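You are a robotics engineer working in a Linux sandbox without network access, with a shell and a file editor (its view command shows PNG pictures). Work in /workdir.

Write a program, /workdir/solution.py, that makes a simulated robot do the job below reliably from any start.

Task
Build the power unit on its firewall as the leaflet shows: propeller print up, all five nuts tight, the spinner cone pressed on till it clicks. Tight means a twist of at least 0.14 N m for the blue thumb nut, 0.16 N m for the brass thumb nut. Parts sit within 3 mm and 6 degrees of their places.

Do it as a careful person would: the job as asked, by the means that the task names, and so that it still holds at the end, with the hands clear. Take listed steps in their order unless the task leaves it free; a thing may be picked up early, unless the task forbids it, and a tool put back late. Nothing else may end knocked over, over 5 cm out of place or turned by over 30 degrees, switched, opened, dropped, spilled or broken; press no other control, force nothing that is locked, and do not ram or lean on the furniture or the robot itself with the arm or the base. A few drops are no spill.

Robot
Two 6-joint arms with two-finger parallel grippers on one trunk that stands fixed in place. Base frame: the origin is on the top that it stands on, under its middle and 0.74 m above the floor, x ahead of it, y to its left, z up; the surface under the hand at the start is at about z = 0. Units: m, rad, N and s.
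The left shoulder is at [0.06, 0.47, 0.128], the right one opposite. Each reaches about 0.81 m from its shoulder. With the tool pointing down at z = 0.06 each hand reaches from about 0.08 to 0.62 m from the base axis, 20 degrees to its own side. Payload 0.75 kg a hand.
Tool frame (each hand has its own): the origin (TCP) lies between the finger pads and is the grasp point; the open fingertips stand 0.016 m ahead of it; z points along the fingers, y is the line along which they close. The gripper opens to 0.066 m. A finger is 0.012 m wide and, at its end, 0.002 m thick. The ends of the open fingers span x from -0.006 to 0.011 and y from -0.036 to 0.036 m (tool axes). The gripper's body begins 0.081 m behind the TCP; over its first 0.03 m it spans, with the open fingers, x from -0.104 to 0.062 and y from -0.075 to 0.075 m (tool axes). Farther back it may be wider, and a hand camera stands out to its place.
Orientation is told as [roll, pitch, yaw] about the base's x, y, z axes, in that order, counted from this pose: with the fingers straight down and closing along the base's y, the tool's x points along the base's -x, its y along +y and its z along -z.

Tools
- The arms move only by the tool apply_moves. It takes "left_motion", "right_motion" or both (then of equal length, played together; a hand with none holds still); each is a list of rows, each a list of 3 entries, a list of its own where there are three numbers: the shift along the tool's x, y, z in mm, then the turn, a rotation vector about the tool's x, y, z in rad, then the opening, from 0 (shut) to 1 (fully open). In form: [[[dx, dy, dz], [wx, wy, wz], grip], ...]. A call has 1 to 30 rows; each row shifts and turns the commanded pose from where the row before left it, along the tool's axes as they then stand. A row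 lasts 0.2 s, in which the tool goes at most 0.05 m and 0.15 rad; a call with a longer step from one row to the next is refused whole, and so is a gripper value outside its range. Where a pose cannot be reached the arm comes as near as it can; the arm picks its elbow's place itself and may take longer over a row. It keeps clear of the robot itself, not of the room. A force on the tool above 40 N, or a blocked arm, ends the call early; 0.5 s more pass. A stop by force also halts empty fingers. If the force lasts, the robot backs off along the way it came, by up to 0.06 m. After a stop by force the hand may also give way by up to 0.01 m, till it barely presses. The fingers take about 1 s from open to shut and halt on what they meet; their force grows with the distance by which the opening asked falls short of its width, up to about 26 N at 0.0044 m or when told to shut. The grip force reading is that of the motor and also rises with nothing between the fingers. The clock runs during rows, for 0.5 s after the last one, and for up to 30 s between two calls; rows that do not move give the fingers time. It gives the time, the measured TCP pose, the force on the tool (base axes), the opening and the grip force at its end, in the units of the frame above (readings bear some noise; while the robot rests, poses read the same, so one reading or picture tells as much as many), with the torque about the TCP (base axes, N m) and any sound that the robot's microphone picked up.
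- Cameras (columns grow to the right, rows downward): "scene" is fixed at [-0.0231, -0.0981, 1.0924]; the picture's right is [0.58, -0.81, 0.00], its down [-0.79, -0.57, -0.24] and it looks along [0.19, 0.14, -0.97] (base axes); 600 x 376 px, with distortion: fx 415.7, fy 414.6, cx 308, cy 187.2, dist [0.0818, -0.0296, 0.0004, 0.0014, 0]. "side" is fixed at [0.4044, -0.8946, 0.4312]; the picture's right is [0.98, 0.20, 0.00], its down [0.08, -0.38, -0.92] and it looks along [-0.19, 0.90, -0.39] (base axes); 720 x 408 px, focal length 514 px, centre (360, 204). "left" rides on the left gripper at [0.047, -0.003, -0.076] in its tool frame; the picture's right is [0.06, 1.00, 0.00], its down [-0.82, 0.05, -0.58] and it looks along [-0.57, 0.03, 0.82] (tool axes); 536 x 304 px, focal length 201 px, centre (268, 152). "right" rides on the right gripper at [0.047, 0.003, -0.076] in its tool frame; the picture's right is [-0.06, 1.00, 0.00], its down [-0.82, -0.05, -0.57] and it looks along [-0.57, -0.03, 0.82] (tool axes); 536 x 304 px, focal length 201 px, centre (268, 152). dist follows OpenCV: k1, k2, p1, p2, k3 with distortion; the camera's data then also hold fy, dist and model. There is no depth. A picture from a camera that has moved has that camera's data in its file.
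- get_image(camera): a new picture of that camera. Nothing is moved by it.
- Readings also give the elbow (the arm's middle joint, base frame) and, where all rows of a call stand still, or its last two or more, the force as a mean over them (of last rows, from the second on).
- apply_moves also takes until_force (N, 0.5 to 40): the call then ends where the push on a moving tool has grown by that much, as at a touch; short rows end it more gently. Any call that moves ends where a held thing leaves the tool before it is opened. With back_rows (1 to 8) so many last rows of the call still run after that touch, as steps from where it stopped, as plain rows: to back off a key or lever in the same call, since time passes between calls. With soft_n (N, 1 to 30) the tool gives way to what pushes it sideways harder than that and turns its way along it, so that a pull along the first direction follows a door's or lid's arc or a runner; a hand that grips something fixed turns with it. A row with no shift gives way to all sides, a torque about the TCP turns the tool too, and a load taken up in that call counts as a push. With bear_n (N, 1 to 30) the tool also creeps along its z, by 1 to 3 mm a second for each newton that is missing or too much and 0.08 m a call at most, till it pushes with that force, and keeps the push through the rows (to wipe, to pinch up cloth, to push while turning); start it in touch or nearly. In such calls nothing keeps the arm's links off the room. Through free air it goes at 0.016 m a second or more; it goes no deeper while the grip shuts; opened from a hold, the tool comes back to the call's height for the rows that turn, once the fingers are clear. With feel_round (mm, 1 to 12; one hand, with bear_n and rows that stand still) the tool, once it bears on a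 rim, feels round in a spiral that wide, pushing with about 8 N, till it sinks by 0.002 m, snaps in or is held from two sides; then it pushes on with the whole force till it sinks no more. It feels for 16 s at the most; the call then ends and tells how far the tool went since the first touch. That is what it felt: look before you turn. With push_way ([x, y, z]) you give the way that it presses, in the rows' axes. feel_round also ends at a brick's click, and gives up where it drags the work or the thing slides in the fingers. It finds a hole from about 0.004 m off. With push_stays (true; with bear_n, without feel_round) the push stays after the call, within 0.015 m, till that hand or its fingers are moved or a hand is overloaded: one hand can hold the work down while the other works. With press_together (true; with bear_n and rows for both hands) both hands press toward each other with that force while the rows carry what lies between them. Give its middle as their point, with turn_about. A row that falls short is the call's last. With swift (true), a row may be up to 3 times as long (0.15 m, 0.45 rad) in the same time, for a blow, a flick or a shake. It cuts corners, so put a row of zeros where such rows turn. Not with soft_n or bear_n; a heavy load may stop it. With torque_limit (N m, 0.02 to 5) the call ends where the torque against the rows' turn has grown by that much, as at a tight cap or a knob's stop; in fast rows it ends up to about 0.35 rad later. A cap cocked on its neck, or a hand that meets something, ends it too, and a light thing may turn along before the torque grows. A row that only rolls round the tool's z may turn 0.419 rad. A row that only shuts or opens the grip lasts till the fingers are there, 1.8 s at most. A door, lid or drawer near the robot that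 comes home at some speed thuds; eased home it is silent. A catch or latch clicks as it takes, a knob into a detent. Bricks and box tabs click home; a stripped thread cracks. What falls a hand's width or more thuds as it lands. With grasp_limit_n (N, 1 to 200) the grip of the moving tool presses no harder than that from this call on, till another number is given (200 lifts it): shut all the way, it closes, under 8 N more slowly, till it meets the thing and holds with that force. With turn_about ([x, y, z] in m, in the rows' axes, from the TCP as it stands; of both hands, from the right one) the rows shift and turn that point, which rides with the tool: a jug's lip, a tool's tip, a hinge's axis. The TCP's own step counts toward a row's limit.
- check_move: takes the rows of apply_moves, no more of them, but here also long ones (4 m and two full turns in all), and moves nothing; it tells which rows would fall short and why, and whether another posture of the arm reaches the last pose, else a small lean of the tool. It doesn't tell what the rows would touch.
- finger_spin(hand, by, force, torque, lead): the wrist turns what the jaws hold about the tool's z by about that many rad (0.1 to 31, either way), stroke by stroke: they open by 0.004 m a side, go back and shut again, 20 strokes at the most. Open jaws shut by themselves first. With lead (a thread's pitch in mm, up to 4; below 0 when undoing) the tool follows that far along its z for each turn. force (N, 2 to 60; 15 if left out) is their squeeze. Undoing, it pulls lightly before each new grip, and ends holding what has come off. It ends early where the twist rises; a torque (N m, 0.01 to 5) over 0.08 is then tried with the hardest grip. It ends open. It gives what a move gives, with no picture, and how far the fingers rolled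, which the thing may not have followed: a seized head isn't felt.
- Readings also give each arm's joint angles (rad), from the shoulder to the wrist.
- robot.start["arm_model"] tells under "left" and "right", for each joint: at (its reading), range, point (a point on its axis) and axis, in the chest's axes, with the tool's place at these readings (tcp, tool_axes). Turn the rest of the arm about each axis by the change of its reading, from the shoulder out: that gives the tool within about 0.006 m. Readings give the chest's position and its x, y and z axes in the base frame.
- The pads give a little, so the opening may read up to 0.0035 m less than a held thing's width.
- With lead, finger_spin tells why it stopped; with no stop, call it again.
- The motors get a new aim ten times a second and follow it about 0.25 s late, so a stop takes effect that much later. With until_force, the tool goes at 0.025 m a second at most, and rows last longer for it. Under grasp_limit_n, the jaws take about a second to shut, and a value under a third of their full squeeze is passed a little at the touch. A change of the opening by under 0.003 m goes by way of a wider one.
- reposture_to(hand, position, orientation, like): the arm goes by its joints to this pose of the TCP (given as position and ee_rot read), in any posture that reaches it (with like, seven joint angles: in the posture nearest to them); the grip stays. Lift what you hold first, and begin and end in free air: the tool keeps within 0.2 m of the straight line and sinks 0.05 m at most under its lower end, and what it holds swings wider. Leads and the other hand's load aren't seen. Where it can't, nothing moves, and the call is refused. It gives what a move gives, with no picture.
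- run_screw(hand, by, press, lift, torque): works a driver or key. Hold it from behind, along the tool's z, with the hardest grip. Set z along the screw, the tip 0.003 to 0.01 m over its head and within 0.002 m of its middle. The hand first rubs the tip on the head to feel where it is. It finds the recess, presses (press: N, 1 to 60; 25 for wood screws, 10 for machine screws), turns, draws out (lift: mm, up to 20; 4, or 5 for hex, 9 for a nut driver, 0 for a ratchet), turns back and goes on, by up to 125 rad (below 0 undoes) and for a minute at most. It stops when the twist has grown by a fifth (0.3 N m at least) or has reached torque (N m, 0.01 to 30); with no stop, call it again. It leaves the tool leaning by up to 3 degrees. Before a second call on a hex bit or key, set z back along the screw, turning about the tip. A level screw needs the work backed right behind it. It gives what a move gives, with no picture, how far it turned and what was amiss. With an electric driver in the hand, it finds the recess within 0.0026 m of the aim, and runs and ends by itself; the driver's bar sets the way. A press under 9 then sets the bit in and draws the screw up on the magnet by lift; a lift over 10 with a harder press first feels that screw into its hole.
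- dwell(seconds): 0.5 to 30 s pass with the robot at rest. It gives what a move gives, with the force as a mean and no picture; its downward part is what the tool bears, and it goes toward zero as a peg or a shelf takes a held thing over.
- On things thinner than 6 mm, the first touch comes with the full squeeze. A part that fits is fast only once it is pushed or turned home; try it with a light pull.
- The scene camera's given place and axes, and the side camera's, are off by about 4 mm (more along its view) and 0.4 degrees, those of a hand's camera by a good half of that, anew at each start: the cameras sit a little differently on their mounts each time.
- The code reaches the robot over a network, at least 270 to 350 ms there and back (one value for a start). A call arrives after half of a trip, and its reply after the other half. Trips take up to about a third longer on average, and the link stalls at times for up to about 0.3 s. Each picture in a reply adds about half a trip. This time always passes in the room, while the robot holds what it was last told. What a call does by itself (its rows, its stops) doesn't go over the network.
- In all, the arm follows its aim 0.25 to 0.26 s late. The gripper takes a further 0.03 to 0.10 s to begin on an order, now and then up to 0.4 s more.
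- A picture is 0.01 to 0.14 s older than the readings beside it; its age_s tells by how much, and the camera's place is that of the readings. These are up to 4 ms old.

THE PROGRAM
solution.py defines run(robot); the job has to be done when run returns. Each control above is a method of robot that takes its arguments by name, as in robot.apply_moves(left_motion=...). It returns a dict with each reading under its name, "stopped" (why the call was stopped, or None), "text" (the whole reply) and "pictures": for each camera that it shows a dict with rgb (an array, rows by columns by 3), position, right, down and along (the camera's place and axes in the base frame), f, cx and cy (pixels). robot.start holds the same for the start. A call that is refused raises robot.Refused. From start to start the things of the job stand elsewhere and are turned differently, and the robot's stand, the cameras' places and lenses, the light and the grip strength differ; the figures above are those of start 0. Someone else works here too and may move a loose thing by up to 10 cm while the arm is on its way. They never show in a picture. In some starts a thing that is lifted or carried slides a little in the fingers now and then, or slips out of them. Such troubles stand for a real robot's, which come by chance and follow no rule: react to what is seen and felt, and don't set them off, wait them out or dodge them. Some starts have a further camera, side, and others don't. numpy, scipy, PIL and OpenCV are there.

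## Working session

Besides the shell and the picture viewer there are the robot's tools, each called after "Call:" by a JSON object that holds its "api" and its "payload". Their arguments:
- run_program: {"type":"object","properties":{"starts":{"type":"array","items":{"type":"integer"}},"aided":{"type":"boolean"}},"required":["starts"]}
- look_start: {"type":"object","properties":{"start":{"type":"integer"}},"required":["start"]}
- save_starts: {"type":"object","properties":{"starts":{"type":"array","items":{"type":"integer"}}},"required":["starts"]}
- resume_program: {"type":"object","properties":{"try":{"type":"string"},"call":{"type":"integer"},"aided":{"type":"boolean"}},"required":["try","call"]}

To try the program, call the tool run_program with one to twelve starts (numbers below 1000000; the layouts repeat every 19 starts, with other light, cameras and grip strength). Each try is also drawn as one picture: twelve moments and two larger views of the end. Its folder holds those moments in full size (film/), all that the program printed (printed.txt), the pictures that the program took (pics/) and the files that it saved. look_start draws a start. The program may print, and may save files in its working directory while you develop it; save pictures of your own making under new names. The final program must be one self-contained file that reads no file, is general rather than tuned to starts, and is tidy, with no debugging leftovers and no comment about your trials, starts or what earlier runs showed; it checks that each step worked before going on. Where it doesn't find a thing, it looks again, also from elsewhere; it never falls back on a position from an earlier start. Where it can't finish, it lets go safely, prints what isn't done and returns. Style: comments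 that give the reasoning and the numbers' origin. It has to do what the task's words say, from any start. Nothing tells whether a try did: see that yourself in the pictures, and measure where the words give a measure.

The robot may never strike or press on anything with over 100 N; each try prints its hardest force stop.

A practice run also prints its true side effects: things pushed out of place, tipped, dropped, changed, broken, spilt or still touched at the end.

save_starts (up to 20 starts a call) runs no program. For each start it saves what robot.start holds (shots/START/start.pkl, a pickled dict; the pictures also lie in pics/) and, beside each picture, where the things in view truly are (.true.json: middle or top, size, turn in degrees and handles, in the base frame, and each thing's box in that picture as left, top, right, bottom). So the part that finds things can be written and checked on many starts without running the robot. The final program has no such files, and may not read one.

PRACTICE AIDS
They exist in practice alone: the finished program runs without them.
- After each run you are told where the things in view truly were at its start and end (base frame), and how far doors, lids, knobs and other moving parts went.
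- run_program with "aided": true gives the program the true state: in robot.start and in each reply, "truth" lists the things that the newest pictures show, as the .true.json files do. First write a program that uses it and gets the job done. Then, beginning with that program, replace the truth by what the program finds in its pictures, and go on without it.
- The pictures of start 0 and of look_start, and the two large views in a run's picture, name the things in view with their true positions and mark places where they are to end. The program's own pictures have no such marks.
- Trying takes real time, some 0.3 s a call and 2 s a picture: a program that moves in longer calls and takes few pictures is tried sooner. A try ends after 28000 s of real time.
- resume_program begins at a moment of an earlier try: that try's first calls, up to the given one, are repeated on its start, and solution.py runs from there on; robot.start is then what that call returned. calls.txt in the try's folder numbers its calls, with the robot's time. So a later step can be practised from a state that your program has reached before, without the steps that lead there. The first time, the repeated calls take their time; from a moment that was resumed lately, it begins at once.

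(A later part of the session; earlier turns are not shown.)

```bash
cd /workdir && wc -l src/*.py dev/*.py && cat src/c_arm.py
```

```text
    91 src/a_geom.py
    54 src/b_dims.py
   399 src/c_arm.py
   200 src/d_view.py
   145 src/e_room.py
   317 src/f_parts.py
   180 src/g_cell.py
   165 src/h_plan.py
   352 src/i_job.py
    24 dev/a1.py
    26 dev/a10.py
    14 dev/a11.py
    13 dev/a12.py
    13 dev/a2.py
    15 dev/a3.py
    19 dev/a4.py
    25 dev/a5.py
    32 dev/a6.py
     2 dev/a7.py
    15 dev/a8.py
    21 dev/a9.py
    17 dev/b1.py
    16 dev/b2.py
    21 dev/b3.py
    37 dev/b4.py
    14 dev/b5.py
    13 dev/c1.py
    12 dev/c2.py
    12 dev/c3.py
    19 dev/c4.py
    22 dev/c5.py
    10 dev/c6.py
    11 dev/c7.py
    12 dev/c8.py
    17 dev/c9.py
  1903 dev/core.py
     5 dev/d1.py
    13 dev/d2.py
     8 dev/d3.py
    17 dev/d4.py
    51 dev/d5.py
    17 dev/d6.py
    11 dev/d7.py
    20 dev/d8.py
    46 dev/dry.py
    18 dev/e1.py
    30 dev/e2.py
    18 dev/e3.py
    31 dev/e4.py
    15 dev/f1.py
    13 dev/f2.py
    30 dev/fake.py
    43 dev/kin.py
    62 dev/lv.py
     6 dev/mk.py
     3 dev/sub.py
    72 dev/t_base.py
    23 dev/t_col.py
    42 dev/t_dbg.py
    73 dev/t_e1.py
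    17 dev/t_e2.py
    77 dev/t_e3.py
    18 dev/t_e4.py
   110 dev/t_e5.py
    40 dev/t_e6.py
    48 dev/t_job.py
    54 dev/t_survey.py
    90 dev/trk.py
  5379 total
# ------------------------------------------------------------------------------------------------
# The arm: kinematics, a calibration that maps readings to true poses, and friction-aware moves.
# ------------------------------------------------------------------------------------------------
class Trouble(Exception):
    """A step did not work out; it may be tried again."""


class NoWay(Trouble):
    """A move can't be made; the arm hasn't stirred."""


class Hopeless(Exception):
    """The job can't go on."""


def read_pose(reply, side):
    roll, pitch, yaw = reply[side + "_ee_rot"]
    return pose(reply[side + "_position"], turn(yaw * EZ) @ turn(pitch * EY) @ turn(roll * EX) @ DOWN)


def camera_pose(picture):
    u, _, vt = np.linalg.svd(np.array([picture["right"], picture["down"], picture["along"]]).T)
    return pose(picture["position"], u @ vt)


class Chain:
    """The six moving joints as robot.start["arm_model"] tells them, in the base frame."""
    MOVING = [0, 1, 3, 4, 5, 6]

    def __init__(self, start, side):
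        model, chest = start["arm_model"][side], np.array(start["chest position"])
        self.at = np.array(model["at"])[self.MOVING]
        self.points = np.array(model["point"])[self.MOVING] + chest
        self.axes = unit(np.array(model["axis"])[self.MOVING])
        self.low, self.high = np.array(model["range"])[self.MOVING].T
        u, _, vt = np.linalg.svd(np.array(model["tool_axes"]).T)
        self.tool = pose(model["tcp"] + chest, u @ vt)

    def links(self, q):
        """The tool's pose, and a point on each joint's axis with its direction."""
        R, t = np.eye(3), np.zeros(3)
        points, axes = np.empty((6, 3)), np.empty((6, 3))
        for j in range(6):
            points[j], axes[j] = R @ self.points[j] + t, R @ self.axes[j]
            R = R @ turn(self.axes[j] * (q[j] - self.at[j]))
            t = points[j] - R @ self.points[j]
        return pose(t, R) @ self.tool, points, axes

    def forward(self, q):
        return self.links(q)[0]

    def jacobian(self, q):
        """The tool's pose, and its shift and turn per radian of each joint."""
        F, points, axes = self.links(q)
        return F, np.vstack([np.cross(axes, F[:3, 3] - points).T, axes.T])

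    def solve(self, M, q):
        """Joint angles for the pose M, by Newton steps from q; None if there are none."""
        for _ in range(25):
            F, J = self.jacobian(q)
            error = difference(M, F)
            if abs(error).max() < 2e-6:
                return q
            step = J.T @ np.linalg.solve(J @ J.T + 1e-7 * np.eye(6), error)
            q = q + step * min(1, 0.4 / abs(step).max())
        return None


class Calibration:
    """Where the hand and its camera truly are for given joint readings.

    The unknowns: six joint offsets, the arm's foot in the world (shift, turn), the camera on its
    mount (shift, turn) and the sag of shoulder and elbow per metre of lever. Every picture of the
    board adds to a least-squares fit of them, which then predicts the camera within about 0.3 mm.
    """
    SPREAD = np.r_[[0.01, 0.015, 0.015, 0.05, 0.05, 0.06], [0.08, 0.08, 0.004], [0.012, 0.012, 0.1],
                   [0.003, 0.003, 0.005], [0.005] * 3, [0.01] * 2]
    UNEXPLAINED = np.diag(np.r_[[0.2 * MM] * 3, [0.025 * DEG] * 3] ** 2)

    def __init__(self, chain, mount, stand):
        self.chain, self.mount, self.sightings = chain, mount, []
        self.prior = np.r_[np.zeros(6), -stand[:2], np.zeros(12)]
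        self.x, self.cov = self.prior.copy(), np.diag(self.SPREAD ** 2)

    def foot(self):
        """Takes this arm's base frame to the world."""
        p = self.chain.points[1]
        return pose(p + self.x[6:9], turn(self.x[9:12])) @ pose(-p)

    def eye(self):
        """The camera in the tool frame."""
        return self.mount @ pose(self.x[12:15], turn(self.x[15:18]))

    def levers(self, q):
        """How far the wrist stands out from the shoulder and from the elbow."""
        _, points, axes = self.chain.links(q)
        return np.cross(points[5] - points[1:3], -EZ) @ axes[1]

    def offsets(self, q):
        return self.x[:6] + np.r_[0, self.x[18:] * self.levers(q), 0, 0, 0]

    def tool(self, q):
        return self.foot() @ self.chain.forward(q + self.offsets(q))

    def joints(self, M, q):
        """The readings at which the tool truly has the pose M, or None."""
        true = self.chain.solve(inverse(self.foot()) @ M, q + self.x[:6])
        return None if true is None else true - self.offsets(true - self.x[:6])

    def camera(self, q):
        """The camera's pose and its derivative by the unknowns."""
        foot = self.foot()
        M, points, axes = self.chain.links(q + self.offsets(q))
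        C = foot @ M @ self.eye()
        points, axes = apply(foot, points), axes @ foot[:3, :3].T
        J = np.zeros((6, 20))
        J[:3, :6], J[3:, :6] = np.cross(axes, C[:3, 3] - points).T, axes.T
        J[:3, 6:9], J[3:, 9:12] = np.eye(3), np.eye(3)
        J[:3, 9:12] = np.cross(np.eye(3), C[:3, 3] - points[1]).T
        J[:3, 12:15], J[3:, 15:18] = C[:3, :3], C[:3, :3]
        J[:, 18:] = J[:, 1:3] * self.levers(q)
        return C, J

    def predict(self, q):
        C, J = self.camera(q)
        return C, J @ self.cov @ J.T + self.UNEXPLAINED

    def add(self, q, C, information, slope):
        """Takes in one picture: the curvature and slope of its misfit at the camera pose C."""
        soften = np.linalg.inv(np.eye(6) + information @ self.UNEXPLAINED)
        self.sightings.append((q, C, soften @ information, soften @ slope))
        for _ in range(3 if len(self.sightings) < 8 else 1):
            H, g = np.diag(self.SPREAD ** -2), (self.x - self.prior) / self.SPREAD ** 2
            for q, C, information, slope in self.sightings[:20] + self.sightings[20:][-20:]:
                predicted, J = self.camera(q)
                error = difference(predicted, C)
                weight = 1 / (1 + error @ information @ error / 60) if len(self.sightings) > 4 else 1
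                H += weight * J.T @ information @ J
                g += weight * J.T @ (information @ error + slope)
            self.x, self.cov = self.x - np.linalg.solve(H, g), np.linalg.inv(H)


class Servo:
    """Keeps track of the robot's commanded pose, which it never tells, and of the joints' friction.

    Each joint is a spring behind dry friction: it stands still while its command leads it by less
    than a certain band, and trails at the band's edge once it moves. A Kalman filter estimates the
    command (shift, turn), the 7 mrad steps in which its orientation takes effect, the share by which
    the shoulder's and the elbow's friction exceed their usual value, and the load at the wrist.
    """
    SPRING = np.array([200.0, 85, 160, 100, 55, 15])              # N m / rad
    DRAG = np.array([1.0, 6.4, 7, 0.6, 3.5, 1.5]) * 1e-3          # rad, half the band
    DRAG_PER_METRE = 0.027                                        # the shoulder's grows with its lever
    TORQUE_NOISE = np.array([1.3, 3.5, 2.5, 0.6, 1.3, 2]) * 1e-3  # rad, of a lead reckoned from the torque
    DRAG_NOISE = np.array([0.7, 2, 1.5, 0.7, 1, 1.5]) * 1e-3

    def __init__(self, cal, q):
        self.cal, self.chain = cal, cal.chain
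        self.x = np.r_[np.zeros(11), 1.1]         # the robot's own gravity model is about 1.1 N short
        self.cov = np.diag(np.r_[np.zeros(9), 0.15, 0.15, 0.3] ** 2)
        self.reset(q)

    def _doubt(self, which, spread):
        self.cov[which, :], self.cov[:, which] = 0, 0
        self.cov[which, which] = np.diag(spread) ** 2

    def reset(self, q):
        """After a stop or one of the robot's own routines the command is about the measured pose."""
        self.command, self.x[6:9] = self.chain.forward(q), 0
        self._doubt(slice(0, 9), np.repeat([0.006, 0.015, 0.0023], 3))

    def add_load(self, newtons):
        self.x[11] += newtons
        self.cov[11, 11] += (0.15 * newtons) ** 2

    def aim(self, q):
        """The joints' commands, for an arm near q."""
        aim = self.chain.solve(nudged(self.command, np.r_[0, 0, 0, self.x[6:9]]), q)
        return q if aim is None else aim

    def band(self, q):
        """The middle and the half width of each joint's band, and the middle's change per newton."""
        levers = np.r_[0, self.cal.levers(q), 0, 0, 0]
        half = (self.DRAG + np.r_[0, self.DRAG_PER_METRE * levers[1], 0, 0, 0, 0]) * (1 + np.r_[0, self.x[9:11], 0, 0, 0])
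        return -self.x[11] * levers / self.SPRING, half, -levers / self.SPRING

    def commanded(self, B):
        """Rows are relative, so an error in the command's turn grows into a shift along the way."""
        step = difference(B, self.command)
        F = np.eye(12)
        F[:3, 3:6] = np.cross(np.eye(3), step[:3]).T
        self.cov = F @ self.cov @ F.T + np.diag(np.r_[[0.1 * MM] * 3, [2e-4] * 3, 0, 0, 0, 0.01, 0.01, 0.02] ** 2)
        if length(step[3:]) > 1e-6:
            self.x[6:9] = 0
            self._doubt(slice(6, 9), [0.0023] * 3)
        self.command = B

    def observe(self, q, force, torque, moved):
        """Learns from the motors' torque, and from the lag of joints that have just moved freely.
        The force reading stems from the first three joints (as a force at the wrist), the torque
        reading from the other three."""
        _, points, axes = self.chain.links(q)
        by_torque = -np.r_[(axes[:3] * np.cross(points[4] - points[:3], force)).sum(1), axes[3:] @ torque] / self.SPRING
        lead, (middle, half, per_newton) = self.aim(q) - q, self.band(q)
        K = np.linalg.pinv(self.chain.jacobian(q + lead)[1], 1e-3)
        H = np.c_[K, K[:, 3:], np.zeros((6, 3))]
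        G = H.copy()
        G[1, 9], G[2, 10], G[:, 11] = -moved[1] * half[1], -moved[2] * half[2], -per_newton
        used = np.r_[np.ones(6), moved] != 0
        H, error = np.vstack([H, G])[used], np.r_[by_torque - lead, middle + moved * half - lead][used]
        noise = np.r_[self.TORQUE_NOISE, self.DRAG_NOISE][used] ** 2
        noise *= np.maximum(1, error ** 2 / (np.diag(H @ self.cov @ H.T) + noise) / 6)    # distrust outliers
        gain = self.cov @ H.T @ np.linalg.inv(H @ self.cov @ H.T + np.diag(noise))
        self.x += gain @ error
        self.cov -= gain @ H @ self.cov
        self.command, self.x[:6] = nudged(self.command, self.x[:6]), 0


class Arm:
    """One arm with its gripper and camera. All poses taken and given are true world poses."""

    def __init__(self, robot, side, stand):
        self.robot, self.side = robot, side
        self.chain = Chain(robot.start, side)
        mount = inverse(read_pose(robot.start, side)) @ camera_pose(robot.start["pictures"][side])
        self.cal = Calibration(self.chain, mount, stand)
        self.span = length(np.diff(self.chain.points[[1, 2, 4]], axis=0)).sum()
        self.grip, self.heard = 1.0, ""
        self.note(robot.start)
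        self.servo = Servo(self.cal, self.q)

    def note(self, reply):
        """Takes in a reply's readings. The pose reads finer than the joint angles do."""
        q = np.array(reply[self.side + "_joint angles"])[Chain.MOVING]
        fine = self.chain.solve(read_pose(reply, self.side), q)
        self.q = q if fine is None or abs(fine - q).max() > 0.03 else fine
        self.opening, self.reply = reply[self.side + "_opening"], reply
        self.force = np.array(reply.get(self.side + "_mean force", reply[self.side + "_force"]))
        self.torque = np.array(reply[self.side + "_torque"])
        self.heard += str(reply.get("heard", ""))

    @property
    def tool(self):
        return self.cal.tool(self.q)

    @property
    def rolled(self):
        """The last joint's angle, counted about the tool's z."""
        return self.q[5] * np.sign(self.chain.axes[5] @ self.chain.tool[:3, 2])

    @property
    def twist(self):
        """The torque with which the hand turns something clockwise."""
        return -self.torque @ read_pose(self.reply, self.side)[:3, 2]

    @property
    def shoulder(self):
        return apply(self.cal.foot(), self.chain.points[1])

    def joints(self, M, q=None):
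        """Joint readings near q for the true pose M, or None if it is out of reach."""
        if not 0.17 < length(apply(M, WRIST) - self.shoulder) < self.span:
            return None
        if q is None:
            out, sign = bearing(apply(M, WRIST) - self.shoulder), self.chain.axes[0, 2]
            q = np.array([sign * out, 0.2, 1.5, 0, 1.4, wrap(yaw_of(M) - out) * -sign])
        q = self.cal.joints(M, q)
        # The elbow is straight at 0.2 rad and the wrist at 0; the arm is unsteady near either.
        fits = q is not None and q[2] > 0.34 and q[4] > 0.3 and abs(q[3]) < 1.7
        return q if fits and (q > self.chain.low + 0.04).all() and (q < self.chain.high - 0.04).all() else None

    def send(self, commands, moved=None, **options):
        """Plays commanded poses, a row each or more where a step is too long for one. moved(q) tells
        which way each joint is known to have run freely. A stop is trouble, unless one of the
        robot's options may have asked for it: then the result is False."""
        rows, A = [], self.servo.command
        for B in commands:
            shift, spin = B[:3, 3] - A[:3, 3], turn_of(A[:3, :3].T @ B[:3, :3])
            rolls = length(shift) + length(spin[:2]) < 1e-8
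            n = int(max(length(shift) / 0.049, length(spin) / (0.415 if rolls else 0.148))) + 1
            for i in range(n):
                row = np.r_[shift @ A[:3, :3] @ turn(spin * i / n) / MM, spin] / n
                rows.append([row[:3].round(5).tolist(), row[3:].round(8).tolist(), self.grip])
            A = B
        for i in range(0, len(rows), 30):
            try:
                self.note(self.robot.apply_moves(**{self.side + "_motion": rows[i:i + 30]}, **options))
                stopped = self.reply["stopped"] or "out of reach" in self.reply["text"] and "out of reach"
            except self.robot.Refused as refusal:
                stopped = str(refusal)
            if stopped or "bear_n" in options:
                self.servo.reset(self.q)
                self.servo.observe(self.q, self.force, self.torque, np.zeros(6))
                if not options:
                    raise Trouble(f"{self.side} arm: {stopped}")
                return not stopped
        self.servo.commanded(A)
        self.servo.observe(self.q, self.force, self.torque, moved(self.q) if moved else np.zeros(6))
        return True

    def follow(self, path):
        """Runs along joint angles, one for each row, leading every moving joint by its friction."""
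        start, at, lead, commands = self.q, self.q.copy(), self.servo.aim(self.q) - self.q, []
        way = np.zeros(6)
        for q in path:
            middle, half, _ = self.servo.band(q)
            moving = abs(q - at) > 0.0007
            way, at = np.where(moving, np.sign(q - at), way), np.where(moving, q, at)
            lead = np.where(moving, middle + way * half, np.clip(lead, middle - half, middle + half))
            commands.append(self.chain.forward(q + np.where(way == 0, (lead + middle) / 2, lead)))
        tail = np.array([start] + list(path))[-5:]
        way *= (tail[-1] - tail[0]) * way > 0.004
        self.send(commands + commands[-1:], lambda q: way * ((q - start) * way > 0.003))

    def through(self, knots, speed=1.0):
        """Runs through the joint angles in knots, as fast as rows may go, and eases into the last."""
        knots = np.array([self.q] + list(knots))
        fine = np.concatenate([np.linspace(a, b, 6)[:-1] for a, b in zip(knots, knots[1:])] + [knots[-1:]])
        poses = [self.chain.forward(q) for q in fine]
        legs = [difference(B, A) for A, B in zip(poses, poses[1:])]
        ends = np.cumsum([0] + [max(length(d[:3]) / 0.042, length(d[3:]) / 0.135, 1e-6) for d in legs])
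        left, stations, step = ends[-1], [], 0.05
        while left > 1e-9:
            stations.insert(0, left)
            left -= min(step, speed, max(left / 2, 0.25))
            step *= 2.2
        self.follow(np.array([np.interp(stations or [0], ends, joint) for joint in fine.T]).T)

    def straight(self, M, q):
        """Joint angles along the straight line from the pose at q to M, or None if it can't be done."""
        A, knots = self.cal.tool(q), []
        step = difference(M, A)
        for t in np.linspace(0, 1, int(length(step[:3]) / 0.025) + 2)[1:]:
            q = self.joints(nudged(A, t * step), q)
            if q is None:
                return None
            knots.append(q)
        return knots

    def line(self, M, speed=1.0):
        knots = self.straight(M, self.q)
        if knots is None:
            raise NoWay(f"the {self.side} arm can't follow a straight line")
        self.through(knots, speed)

    def glide(self, point, target, step=0.004, free=True):
        """Brings a point of the tool frame to a place close by. The commanded orientation stays, so
        that its coarse steps don't upset the joints; the shift is found with the friction model."""
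        T, J = self.chain.jacobian(self.q + self.cal.offsets(self.q))
        foot = self.cal.foot()
        moves = J[:3] + np.cross(J[3:].T, T[:3, :3] @ point).T
        want = apply(inverse(foot), target) - apply(T, point)
        aim, (middle, half, _) = self.servo.aim(self.q), self.servo.band(self.q)
        K = np.linalg.pinv(self.chain.jacobian(aim)[1], 1e-3)[:, :3]
        shift, start = np.zeros(3), self.q
        for _ in range(80):
            lead = aim + K @ shift - start - middle
            dq = np.clip(0, lead - half, lead + half)
            shift += 0.7 * (want - moves @ dq)
        n = int(length(want) / step) + 1
        commands = [pose(shift * min(i + 1, n) / n) @ self.servo.command for i in range(n + 1)]
        self.send(commands, lambda q: free * np.sign(dq) * ((q - start) * np.sign(dq) > 0.003))

    def settle(self, point, target, sideways, upward, tries=4):
        """Glides till the point is at the target, within these distances, or the tries are used up."""
        for _ in range(tries):
            off = apply(self.tool, point) - target
            if length(off[:2]) < sideways and abs(off[2]) < upward:
                break
            self.glide(point, target)

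    def bear(self, newtons, way, **options):
        """Sinks straight down, about so far at most, till the hand pushes with this force."""
        down = -self.cal.foot()[2, :3] @ self.servo.command[:3, :3]
        rows = min(int(max(way, 0) / 0.003) + 5, 30)      # it sinks at 0.016 m/s through free air
        return self.send([self.servo.command] * rows, bear_n=newtons, push_way=down.round(4).tolist(), **options)

    def set_grip(self, width):
        """Opens the fingers to a width (0 shuts them) and waits for them; the arm stays."""
        self.grip = float(min(width / OPEN, 1))
        self.send([self.servo.command])

    def roll(self, angle, step=0.41, **options):
        """Turns the last joint alone; a positive angle is clockwise seen from behind the hand."""
        rows = int(abs(angle) / step) + 1
        return self.send([self.servo.command @ pose(R=turn(angle * (i + 1) / rows * EZ)) for i in range(rows)], **options)

    def rest_at(self, M):
        """Commands the middle of every joint's band at the pose M, so that the arm creeps nowhere."""
        q = self.joints(M, self.q)
        q = self.q if q is None else q
        self.send([self.chain.forward(q + self.servo.band(q)[0])])


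def yaw_of(M):
    """A tool pose's yaw, once its fingers are swung back to straight down."""
    return bearing(turn(swing(M[:3, 2], -EZ)) @ -M[:3, 0])
```

```bash
cd /workdir && cat src/i_job.py
```

```text
# ------------------------------------------------------------------------------------------------
# The job.
# ------------------------------------------------------------------------------------------------
# The leaflet's steps. foot: the height down to which a part slides. For a nut also the height at
# which it is tight, and its thread's pitch.
Step = namedtuple("Step", "kind foot tight pitch", defaults=(None, None))
LEAFLET = [Step(SPACER, PLY_TOP), Step(MOTOR, 0.059), Step(BLUE_NUT, 0.068, 0.063, 0.0008),
           Step(BACKPLATE, 0.103), Step(PROPELLER, 0.107), Step(WASHER, 0.118),
           Step(BRASS_NUT, 0.129, 0.121, 0.00125), Step(CONE, 0.107)]


def doubt(kind, P, tool, shift, slide, pivot):
    """The covariance of a held part's pose: it is centred between the pads, known within shift along
    them, and may have slid down and pivoted about the line along which they close."""
    across = tool[:3, 1]
    lever = apply(P, kind.middle[:3, 3]) - apply(tool, PINCH)
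    along_pads = np.eye(3) - np.outer(across, across)
    ways = [np.r_[slide * along_pads[2], 0, 0, 0], pivot * np.r_[np.cross(across, lever), across],
            np.r_[0, 0, 0, (DEG + pivot) * P[:3, 2]]]
    cov = np.diag([0.2 * MM] * 3 + [0.3 * DEG] * 3) ** 2 + sum(np.outer(way, way) for way in ways)
    cov[:3, :3] += shift ** 2 * along_pads
    return cov


class Job:
    def __init__(self, robot):
        self.cell = Cell(robot)
        self.done = []

    # ---- Taking and leaving a part ----

    def check_hold(self, kind):
        # The pads give, so the opening reads about 1.5 mm less than the part's width.
        if abs(self.cell.working.opening + 0.0015 - kind.width) > 0.0035:
            raise Trouble(f"the fingers don't hold the {kind.name}")

    def take(self, part, carry):
        cell, arm, kind = self.cell, carry.arm, part.kind
        part.pose = carry.pick.M @ inverse(carry.hold)
        cell.travel(arm, carry.pick.high, spread(kind))
        arm.line(raised(carry.pick.M, min(0.03, arm.tool[2, 3] - carry.pick.M[2, 3])))
        fit = fit_part(kind, part.pose, np.diag([0.001, 0.001, 0.0003, DEG, DEG, DEG]) ** 2, [cell.look(arm)], (0.002, 0, 0))
        if fit.shares.max(initial=1 - len(fit.shares)) < 0.2:
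            raise Trouble(f"the {kind.name} has been moved")
        target = apply(carry.pick.M, PINCH)
        arm.glide(PINCH, target + 0.006 * EZ, step=0.008)
        arm.settle(PINCH, target, 0.001, 0.0012)
        if fingertips(kind, carry.pick.M) < 0.0015:
            arm.bear(1, 0.002)       # a thin part that lies flat is taken with the fingertips on the floor
        arm.set_grip(0)
        self.check_hold(kind)
        # The pads centre the part and set its axis along them.
        H = inverse(arm.tool) @ part.pose @ pose(kind.pinch * EZ)
        H = nudged(H, np.r_[0, -H[1, 3], 0, swing(H[:3, 2], unit(H[:3, 2] * [1, 0, 1]))])
        cell.held = part, H @ pose(-kind.pinch * EZ)
        arm.servo.add_load(kind.weight)
        cell.withdraw()
        self.check_hold(kind)

    def open_up(self, kind):
        """Eases the arm, opens the fingers where they are, and goes up."""
        arm = self.cell.working
        arm.rest_at(arm.tool)
        arm.set_grip(spread(kind, leaving=True))
        self.cell.withdraw()

    def let_go(self):
        cell, arm = self.cell, self.cell.working
        part, H = cell.held
        part.pose, cell.held = arm.tool @ H, None
        arm.servo.add_load(-part.kind.weight)
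        self.open_up(part.kind)

    def gauge(self):
        """Measures how the part sits in the fingers. Gives its pose in the tool frame as the arm's
        readings have it, which takes in what error is left in them here."""
        cell, arm = self.cell, self.cell.working
        part, H = cell.held
        self.check_hold(part.kind)
        view = cell.look(arm)
        P = view.tool @ H
        fit = fit_part(part.kind, P, doubt(part.kind, P, view.tool, 0.0004, 0.001, 0.5 * DEG), [view], (0.002, 0, 0))
        slid = fit_part(part.kind, P, doubt(part.kind, P, view.tool, 0.001, 0.005, 8 * DEG), [view], (0.008, 0.004, 0.002, 0, 0))
        if slid.merit > 1.15 * fit.merit + 2:
            fit = slid
        if fit.shares.max(initial=0) > 0.3:
            P = fit.pose
        cell.held = part, inverse(view.tool) @ P
        return inverse(arm.tool) @ P

    def put_down(self, carry):
        """Sets the held part on the free spot that the carry ends at."""
        cell, arm = self.cell, carry.arm
        cell.travel(arm, carry.put.high)
        part, H = cell.held[0], self.gauge()
        lowest = apply(carry.put.M @ H, part.kind.points)[:, 2].min()
        M = raised(carry.put.M, max(apply(carry.goal, part.kind.points)[:, 2].min() - lowest, -0.001))
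        arm.line(raised(M, 0.015))
        arm.glide(PINCH, apply(M, PINCH) + 0.003 * EZ)
        arm.bear(2, 0.008)
        self.let_go()
        part.pose = raised(part.pose, floor_at(part.middle) - apply(part.pose, part.kind.points)[:, 2].min())

    # ---- Putting a part on its pin ----

    def thread(self, carry):
        """Lowers the held part over its pin till it bears on its seat. If it stands on the pin's end
        instead, it is measured anew, and then aimed a little to one side after another."""
        cell, arm, goal = self.cell, carry.arm, carry.goal
        kind = cell.held[0].kind
        top = pin_top(kind)
        cell.travel(arm, carry.put.high)
        for aside in np.vstack([np.zeros((2, 3)), ring(0.0012, 0, 4)]):
            H = self.gauge()
            foot, xy = H[:3, 3], (goal[:3, 3] + aside)[:2]
            if tilt_of(arm.tool @ H) > 15 * DEG:
                raise Trouble(f"the {kind.name} has turned in the fingers")
            arm.line(pose([*xy, top + 0.011], goal[:3, :3]) @ inverse(H))
            # Going on downward keeps each joint on the same side of its friction.
            for above in (0.007, 0.004, 0.003, 0.003, 0.003):
                at = apply(arm.tool, foot)
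                if length(at[:2] - xy) < 0.0004 and at[2] < top + 0.0055:
                    break
                arm.glide(foot, np.r_[xy, np.clip(at[2] - 0.001, top + 0.002, top + above)])
            arm.glide(foot, np.r_[xy, top - 0.006], free=False)
            if self.press_home(kind, foot, goal):
                return
            self.check_hold(kind)
            cell.withdraw()
        raise Trouble(f"the {kind.name} does not go on")

    def press_home(self, kind, foot, goal):
        """Tells whether the part, which has just been led on to its pin, has gone all the way down."""
        def left():
            return apply(arm.tool, foot)[2] - goal[2, 3]

        arm, entered = self.cell.working, pin_top(kind) - 0.003 - goal[2, 3]
        if left() > entered:
            arm.bear(3, 0.006)
            if left() > entered:
                return False
        arm.heard = ""
        if left() > 0.012:
            arm.glide(foot, goal[:3, 3] + 0.005 * EZ, free=False)
        if kind is CONE:
            for newtons in (6, 12, 20, 30):
                if "snap" not in arm.heard and "click" not in arm.heard:
                    arm.bear(newtons, left() + 0.003)
            return "snap" in arm.heard or "click" in arm.heard
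        for newtons in (2, 6):
            arm.bear(newtons, left() + 0.003)
            # Fingertips that reach below a thin part's foot may meet what it goes on first.
            if left() < 0.002 + max(0.0045 - kind.pinch, 0):
                self.check_hold(kind)
                return True
        return False

    def on_pin(self, part):
        """Looks at a part that should be on its pin. Gives the pose that it has there, or None."""
        cov = np.diag([0.0006, 0.0006, 0.003, DEG, DEG, 3 * DEG]) ** 2
        views = [self.cell.look(self.cell.working)]
        for more in (2, 0):
            fit = fit_part(part.kind.on_pin, part.pose, cov, views, (0.004, 0.002, 0, 0))
            if fit.shares.max(initial=0) > 0.4 and length(difference(fit.pose, part.pose)[:2]) < 0.002:
                return fit.pose
            views += [view for _ in range(more) for view in self.cell.visit(part.middle, 0.2, part)]
        return None

    def plan(self, part, goal, moves):
        """The next carry for a part, and whether it ends on the pin. A steep lean is precise enough
        for a pin only as a last resort, so at first the part is rather handed on to the other arm."""
        for slack in (0, 0.003, 0.007):
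            planner = Planner(self.cell, part, slack)
            if carry := planner.direct(goal, (26 if moves < 2 else 40) * DEG):
                return carry, True
            if carry := planner.aside(goal):
                return carry, False
            if carry := planner.direct(goal, 40 * DEG):
                return carry, True
        raise Trouble(f"no hand can take the {part.kind.name} where it lies")

    def fit(self, part, goal):
        """Brings a part to its goal: by way of free spots if it has to be set upright or handed on."""
        cell, moves, mishaps, upset = self.cell, 0, 0, False
        while mishaps < 7 and moves < 8:
            try:
                if upset and self.recover(goal):
                    return
                upset = False
                cell.inspect(part)
                carry, final = self.plan(part, goal, moves)
                self.take(part, carry)
                if not final:
                    self.put_down(carry)
                    moves += 1
                    continue
                self.thread(carry)
                self.let_go()
                # It was felt going home. If it doesn't show there, it must not show nearby either.
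                part.pose = carry.goal
                seen = self.on_pin(part)
                if seen is not None or not cell.hunt(part, goal[:3, 3], surveys=0):
                    part.pose, part.fitted = carry.goal if seen is None else seen, True
                    return
                mishaps += 1
            except Trouble as trouble:
                print(f"{trouble}; trying again")
                mishaps, upset = mishaps + 1, True
        raise Hopeless(f"the {part.kind.name} could not be put on")

    def recover(self, goal):
        """Gets the working hand back up into free air, empty. Tells whether the part that it held has
        slid on to its goal by itself."""
        cell, arm = self.cell, self.cell.working
        if not cell.held:
            if arm and arm.grip < 0.05:
                arm.set_grip(arm.opening + 0.012 if arm.opening > 0.005 else 0.02)
            if arm:
                cell.withdraw()
            return False
        part, H = cell.held
        part.pose = arm.tool @ H
        if arm.opening > 0.005:
            cell.withdraw()
            carry = Planner(cell, part).aside(goal, [(0, arm, None, inverse(H))])
            if not carry:
                raise Hopeless(f"there is no place to put the {part.kind.name} down")
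            self.put_down(carry)
            return False
        cell.held, fell_from = None, part.middle
        arm.servo.add_load(-part.kind.weight)
        cell.withdraw()
        if cell.hunt(part, fell_from, surveys=0) or length((fell_from - goal[:3, 3])[:2]) > 0.02:
            return False
        part.pose = goal
        part.pose = self.on_pin(part)
        part.fitted = part.pose is not None
        return part.fitted

    # ---- Tightening a nut ----

    def tighten(self):
        """Turns on in small steps while the twist rises. The wrist's friction adds up to 0.06 N m to
        its reading, and the fingers slip at about 0.3 N m, well before a thread strips."""
        arm, most = self.cell.working, 0.0
        for _ in range(8):
            arm.roll(0.06, step=0.03)
            most = max(most, arm.twist)
            if most >= 0.27:
                break
        return most >= 0.225

    def spin_down(self, nut, step):
        """Turns a nut, stroke by stroke, till it is tight."""
        def regrip(roll):
            arm.rest_at(raised(unrolled, nut.pose[2, 3] - start) @ pose(R=turn(arm.rolled * EZ)))
            arm.set_grip(nut.kind.width + 0.005)
            arm.roll(roll - arm.rolled, torque_limit=0.2)
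            arm.set_grip(0)
            self.check_hold(nut.kind)

        cell, start = self.cell, nut.pose[2, 3]
        arm, stance = Planner(cell, nut).over_nut()
        cell.travel(arm, stance.high, spread(nut.kind, leaving=True))
        arm.line(raised(stance.M, 0.015))
        cell.look(arm)
        target = apply(stance.M, NUT_GRIP)
        arm.glide(NUT_GRIP, target + 0.005 * EZ)
        arm.settle(NUT_GRIP, target, 0.0008, 0.0015)
        unrolled = stance.M @ pose(R=turn(-arm.rolled * EZ))
        # The last joint turns about 3 rad either way.
        regrip(-2.8)
        for _ in range(int((step.foot - step.tight) / step.pitch * 2 * np.pi / 5.6) + 7):
            before = arm.rolled
            free = arm.roll(2.8 - before, torque_limit=0.12)
            nut.pose[2, 3] = max(nut.pose[2, 3] - (arm.rolled - before) / (2 * np.pi) * step.pitch, step.tight)
            regrip(-2.8 if free else -0.9)
            if not free and self.tighten():
                arm.roll(-0.03)      # unwinds the wrist's spring
                self.open_up(nut.kind)
                return
        raise Trouble(f"a {nut.kind.name} does not get tight")

    def screw(self, nut, step):
        for attempt in range(4):
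            xy = STUDS[length(STUDS - nut.pose[:2, 3]).argmin()] if nut.kind is BLUE_NUT else np.zeros(2)
            nut.pose = pose([*xy, np.clip(nut.pose[2, 3], step.tight, step.foot)])
            try:
                if attempt:
                    self.recover(nut.pose)
                self.spin_down(nut, step)
                seen = self.on_pin(nut)
                nut.pose = nut.pose if seen is None else seen
                if seen is None or seen[2, 3] < step.tight + 0.0025:
                    return
                print(f"a {nut.kind.name} is stiff but not down; trying again")
            except Trouble as trouble:
                print(f"{trouble}; trying again")
        raise Hopeless(f"a {nut.kind.name} could not be tightened")

    # ---- The whole ----

    def do(self, step):
        def leftness(point):
            return np.subtract(*(length((point - arm.shoulder)[:2]) for arm in reversed(cell.arms)))

        cell, kind = self.cell, step.kind
        parts = [part for part in cell.parts if part.kind is kind]
        # The leaflet shows the blades across the stand, and the cone's slots go over the blades.
        yaw = {PROPELLER: np.pi / 2, CONE: bearing(self.part(PROPELLER).pose[:3, 0]) if kind is CONE else 0}.get(kind, 0)
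        goals = [pose([*xy, step.foot], turn(yaw * EZ)) for xy in (STUDS if kind.count == 4 else [(0, 0)])]
        # The part that lies farthest to the left goes on the stud that is farthest to the left.
        for goal in sorted(goals, key=lambda goal: -leftness(goal[:3, 3])):
            self.fit(max((part for part in parts if not part.fitted),
                         key=lambda part: -1 if part.pose is None else leftness(part.middle)), goal)
        for nut in sorted(parts, key=lambda nut: leftness(nut.middle)) if step.pitch else ():
            self.screw(nut, step)
        self.done.append(step)

    def part(self, kind):
        return next(part for part in self.cell.parts if part.kind is kind)

    def build(self):
        cell = self.cell
        views = cell.calibrate()
        for _ in range(2):
            views += cell.survey()
            cell.refresh(views)
            if all(part.pose is not None for part in cell.parts):
                break
        for step in LEAFLET:
            self.do(step)

    def leave(self):
        """Lets go of whatever is still held, low over what lies below it, and takes the hands away."""
        cell, arm = self.cell, self.cell.working
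        if cell.held:
            for _ in range(2):
                arm.bear(3, 0.075)
            self.let_go()
        cell.park()


def run(robot):
    job = Job(robot)
    for task in (job.build, job.leave):
        try:
            task()
        except (Trouble, Hopeless) as trouble:
            print(f"Stopped: {trouble}.")
    left = [step.kind.name for step in LEAFLET if step not in job.done]
    print("Not done: " + ", ".join(left) + "." if left else "The power unit is built.")
```

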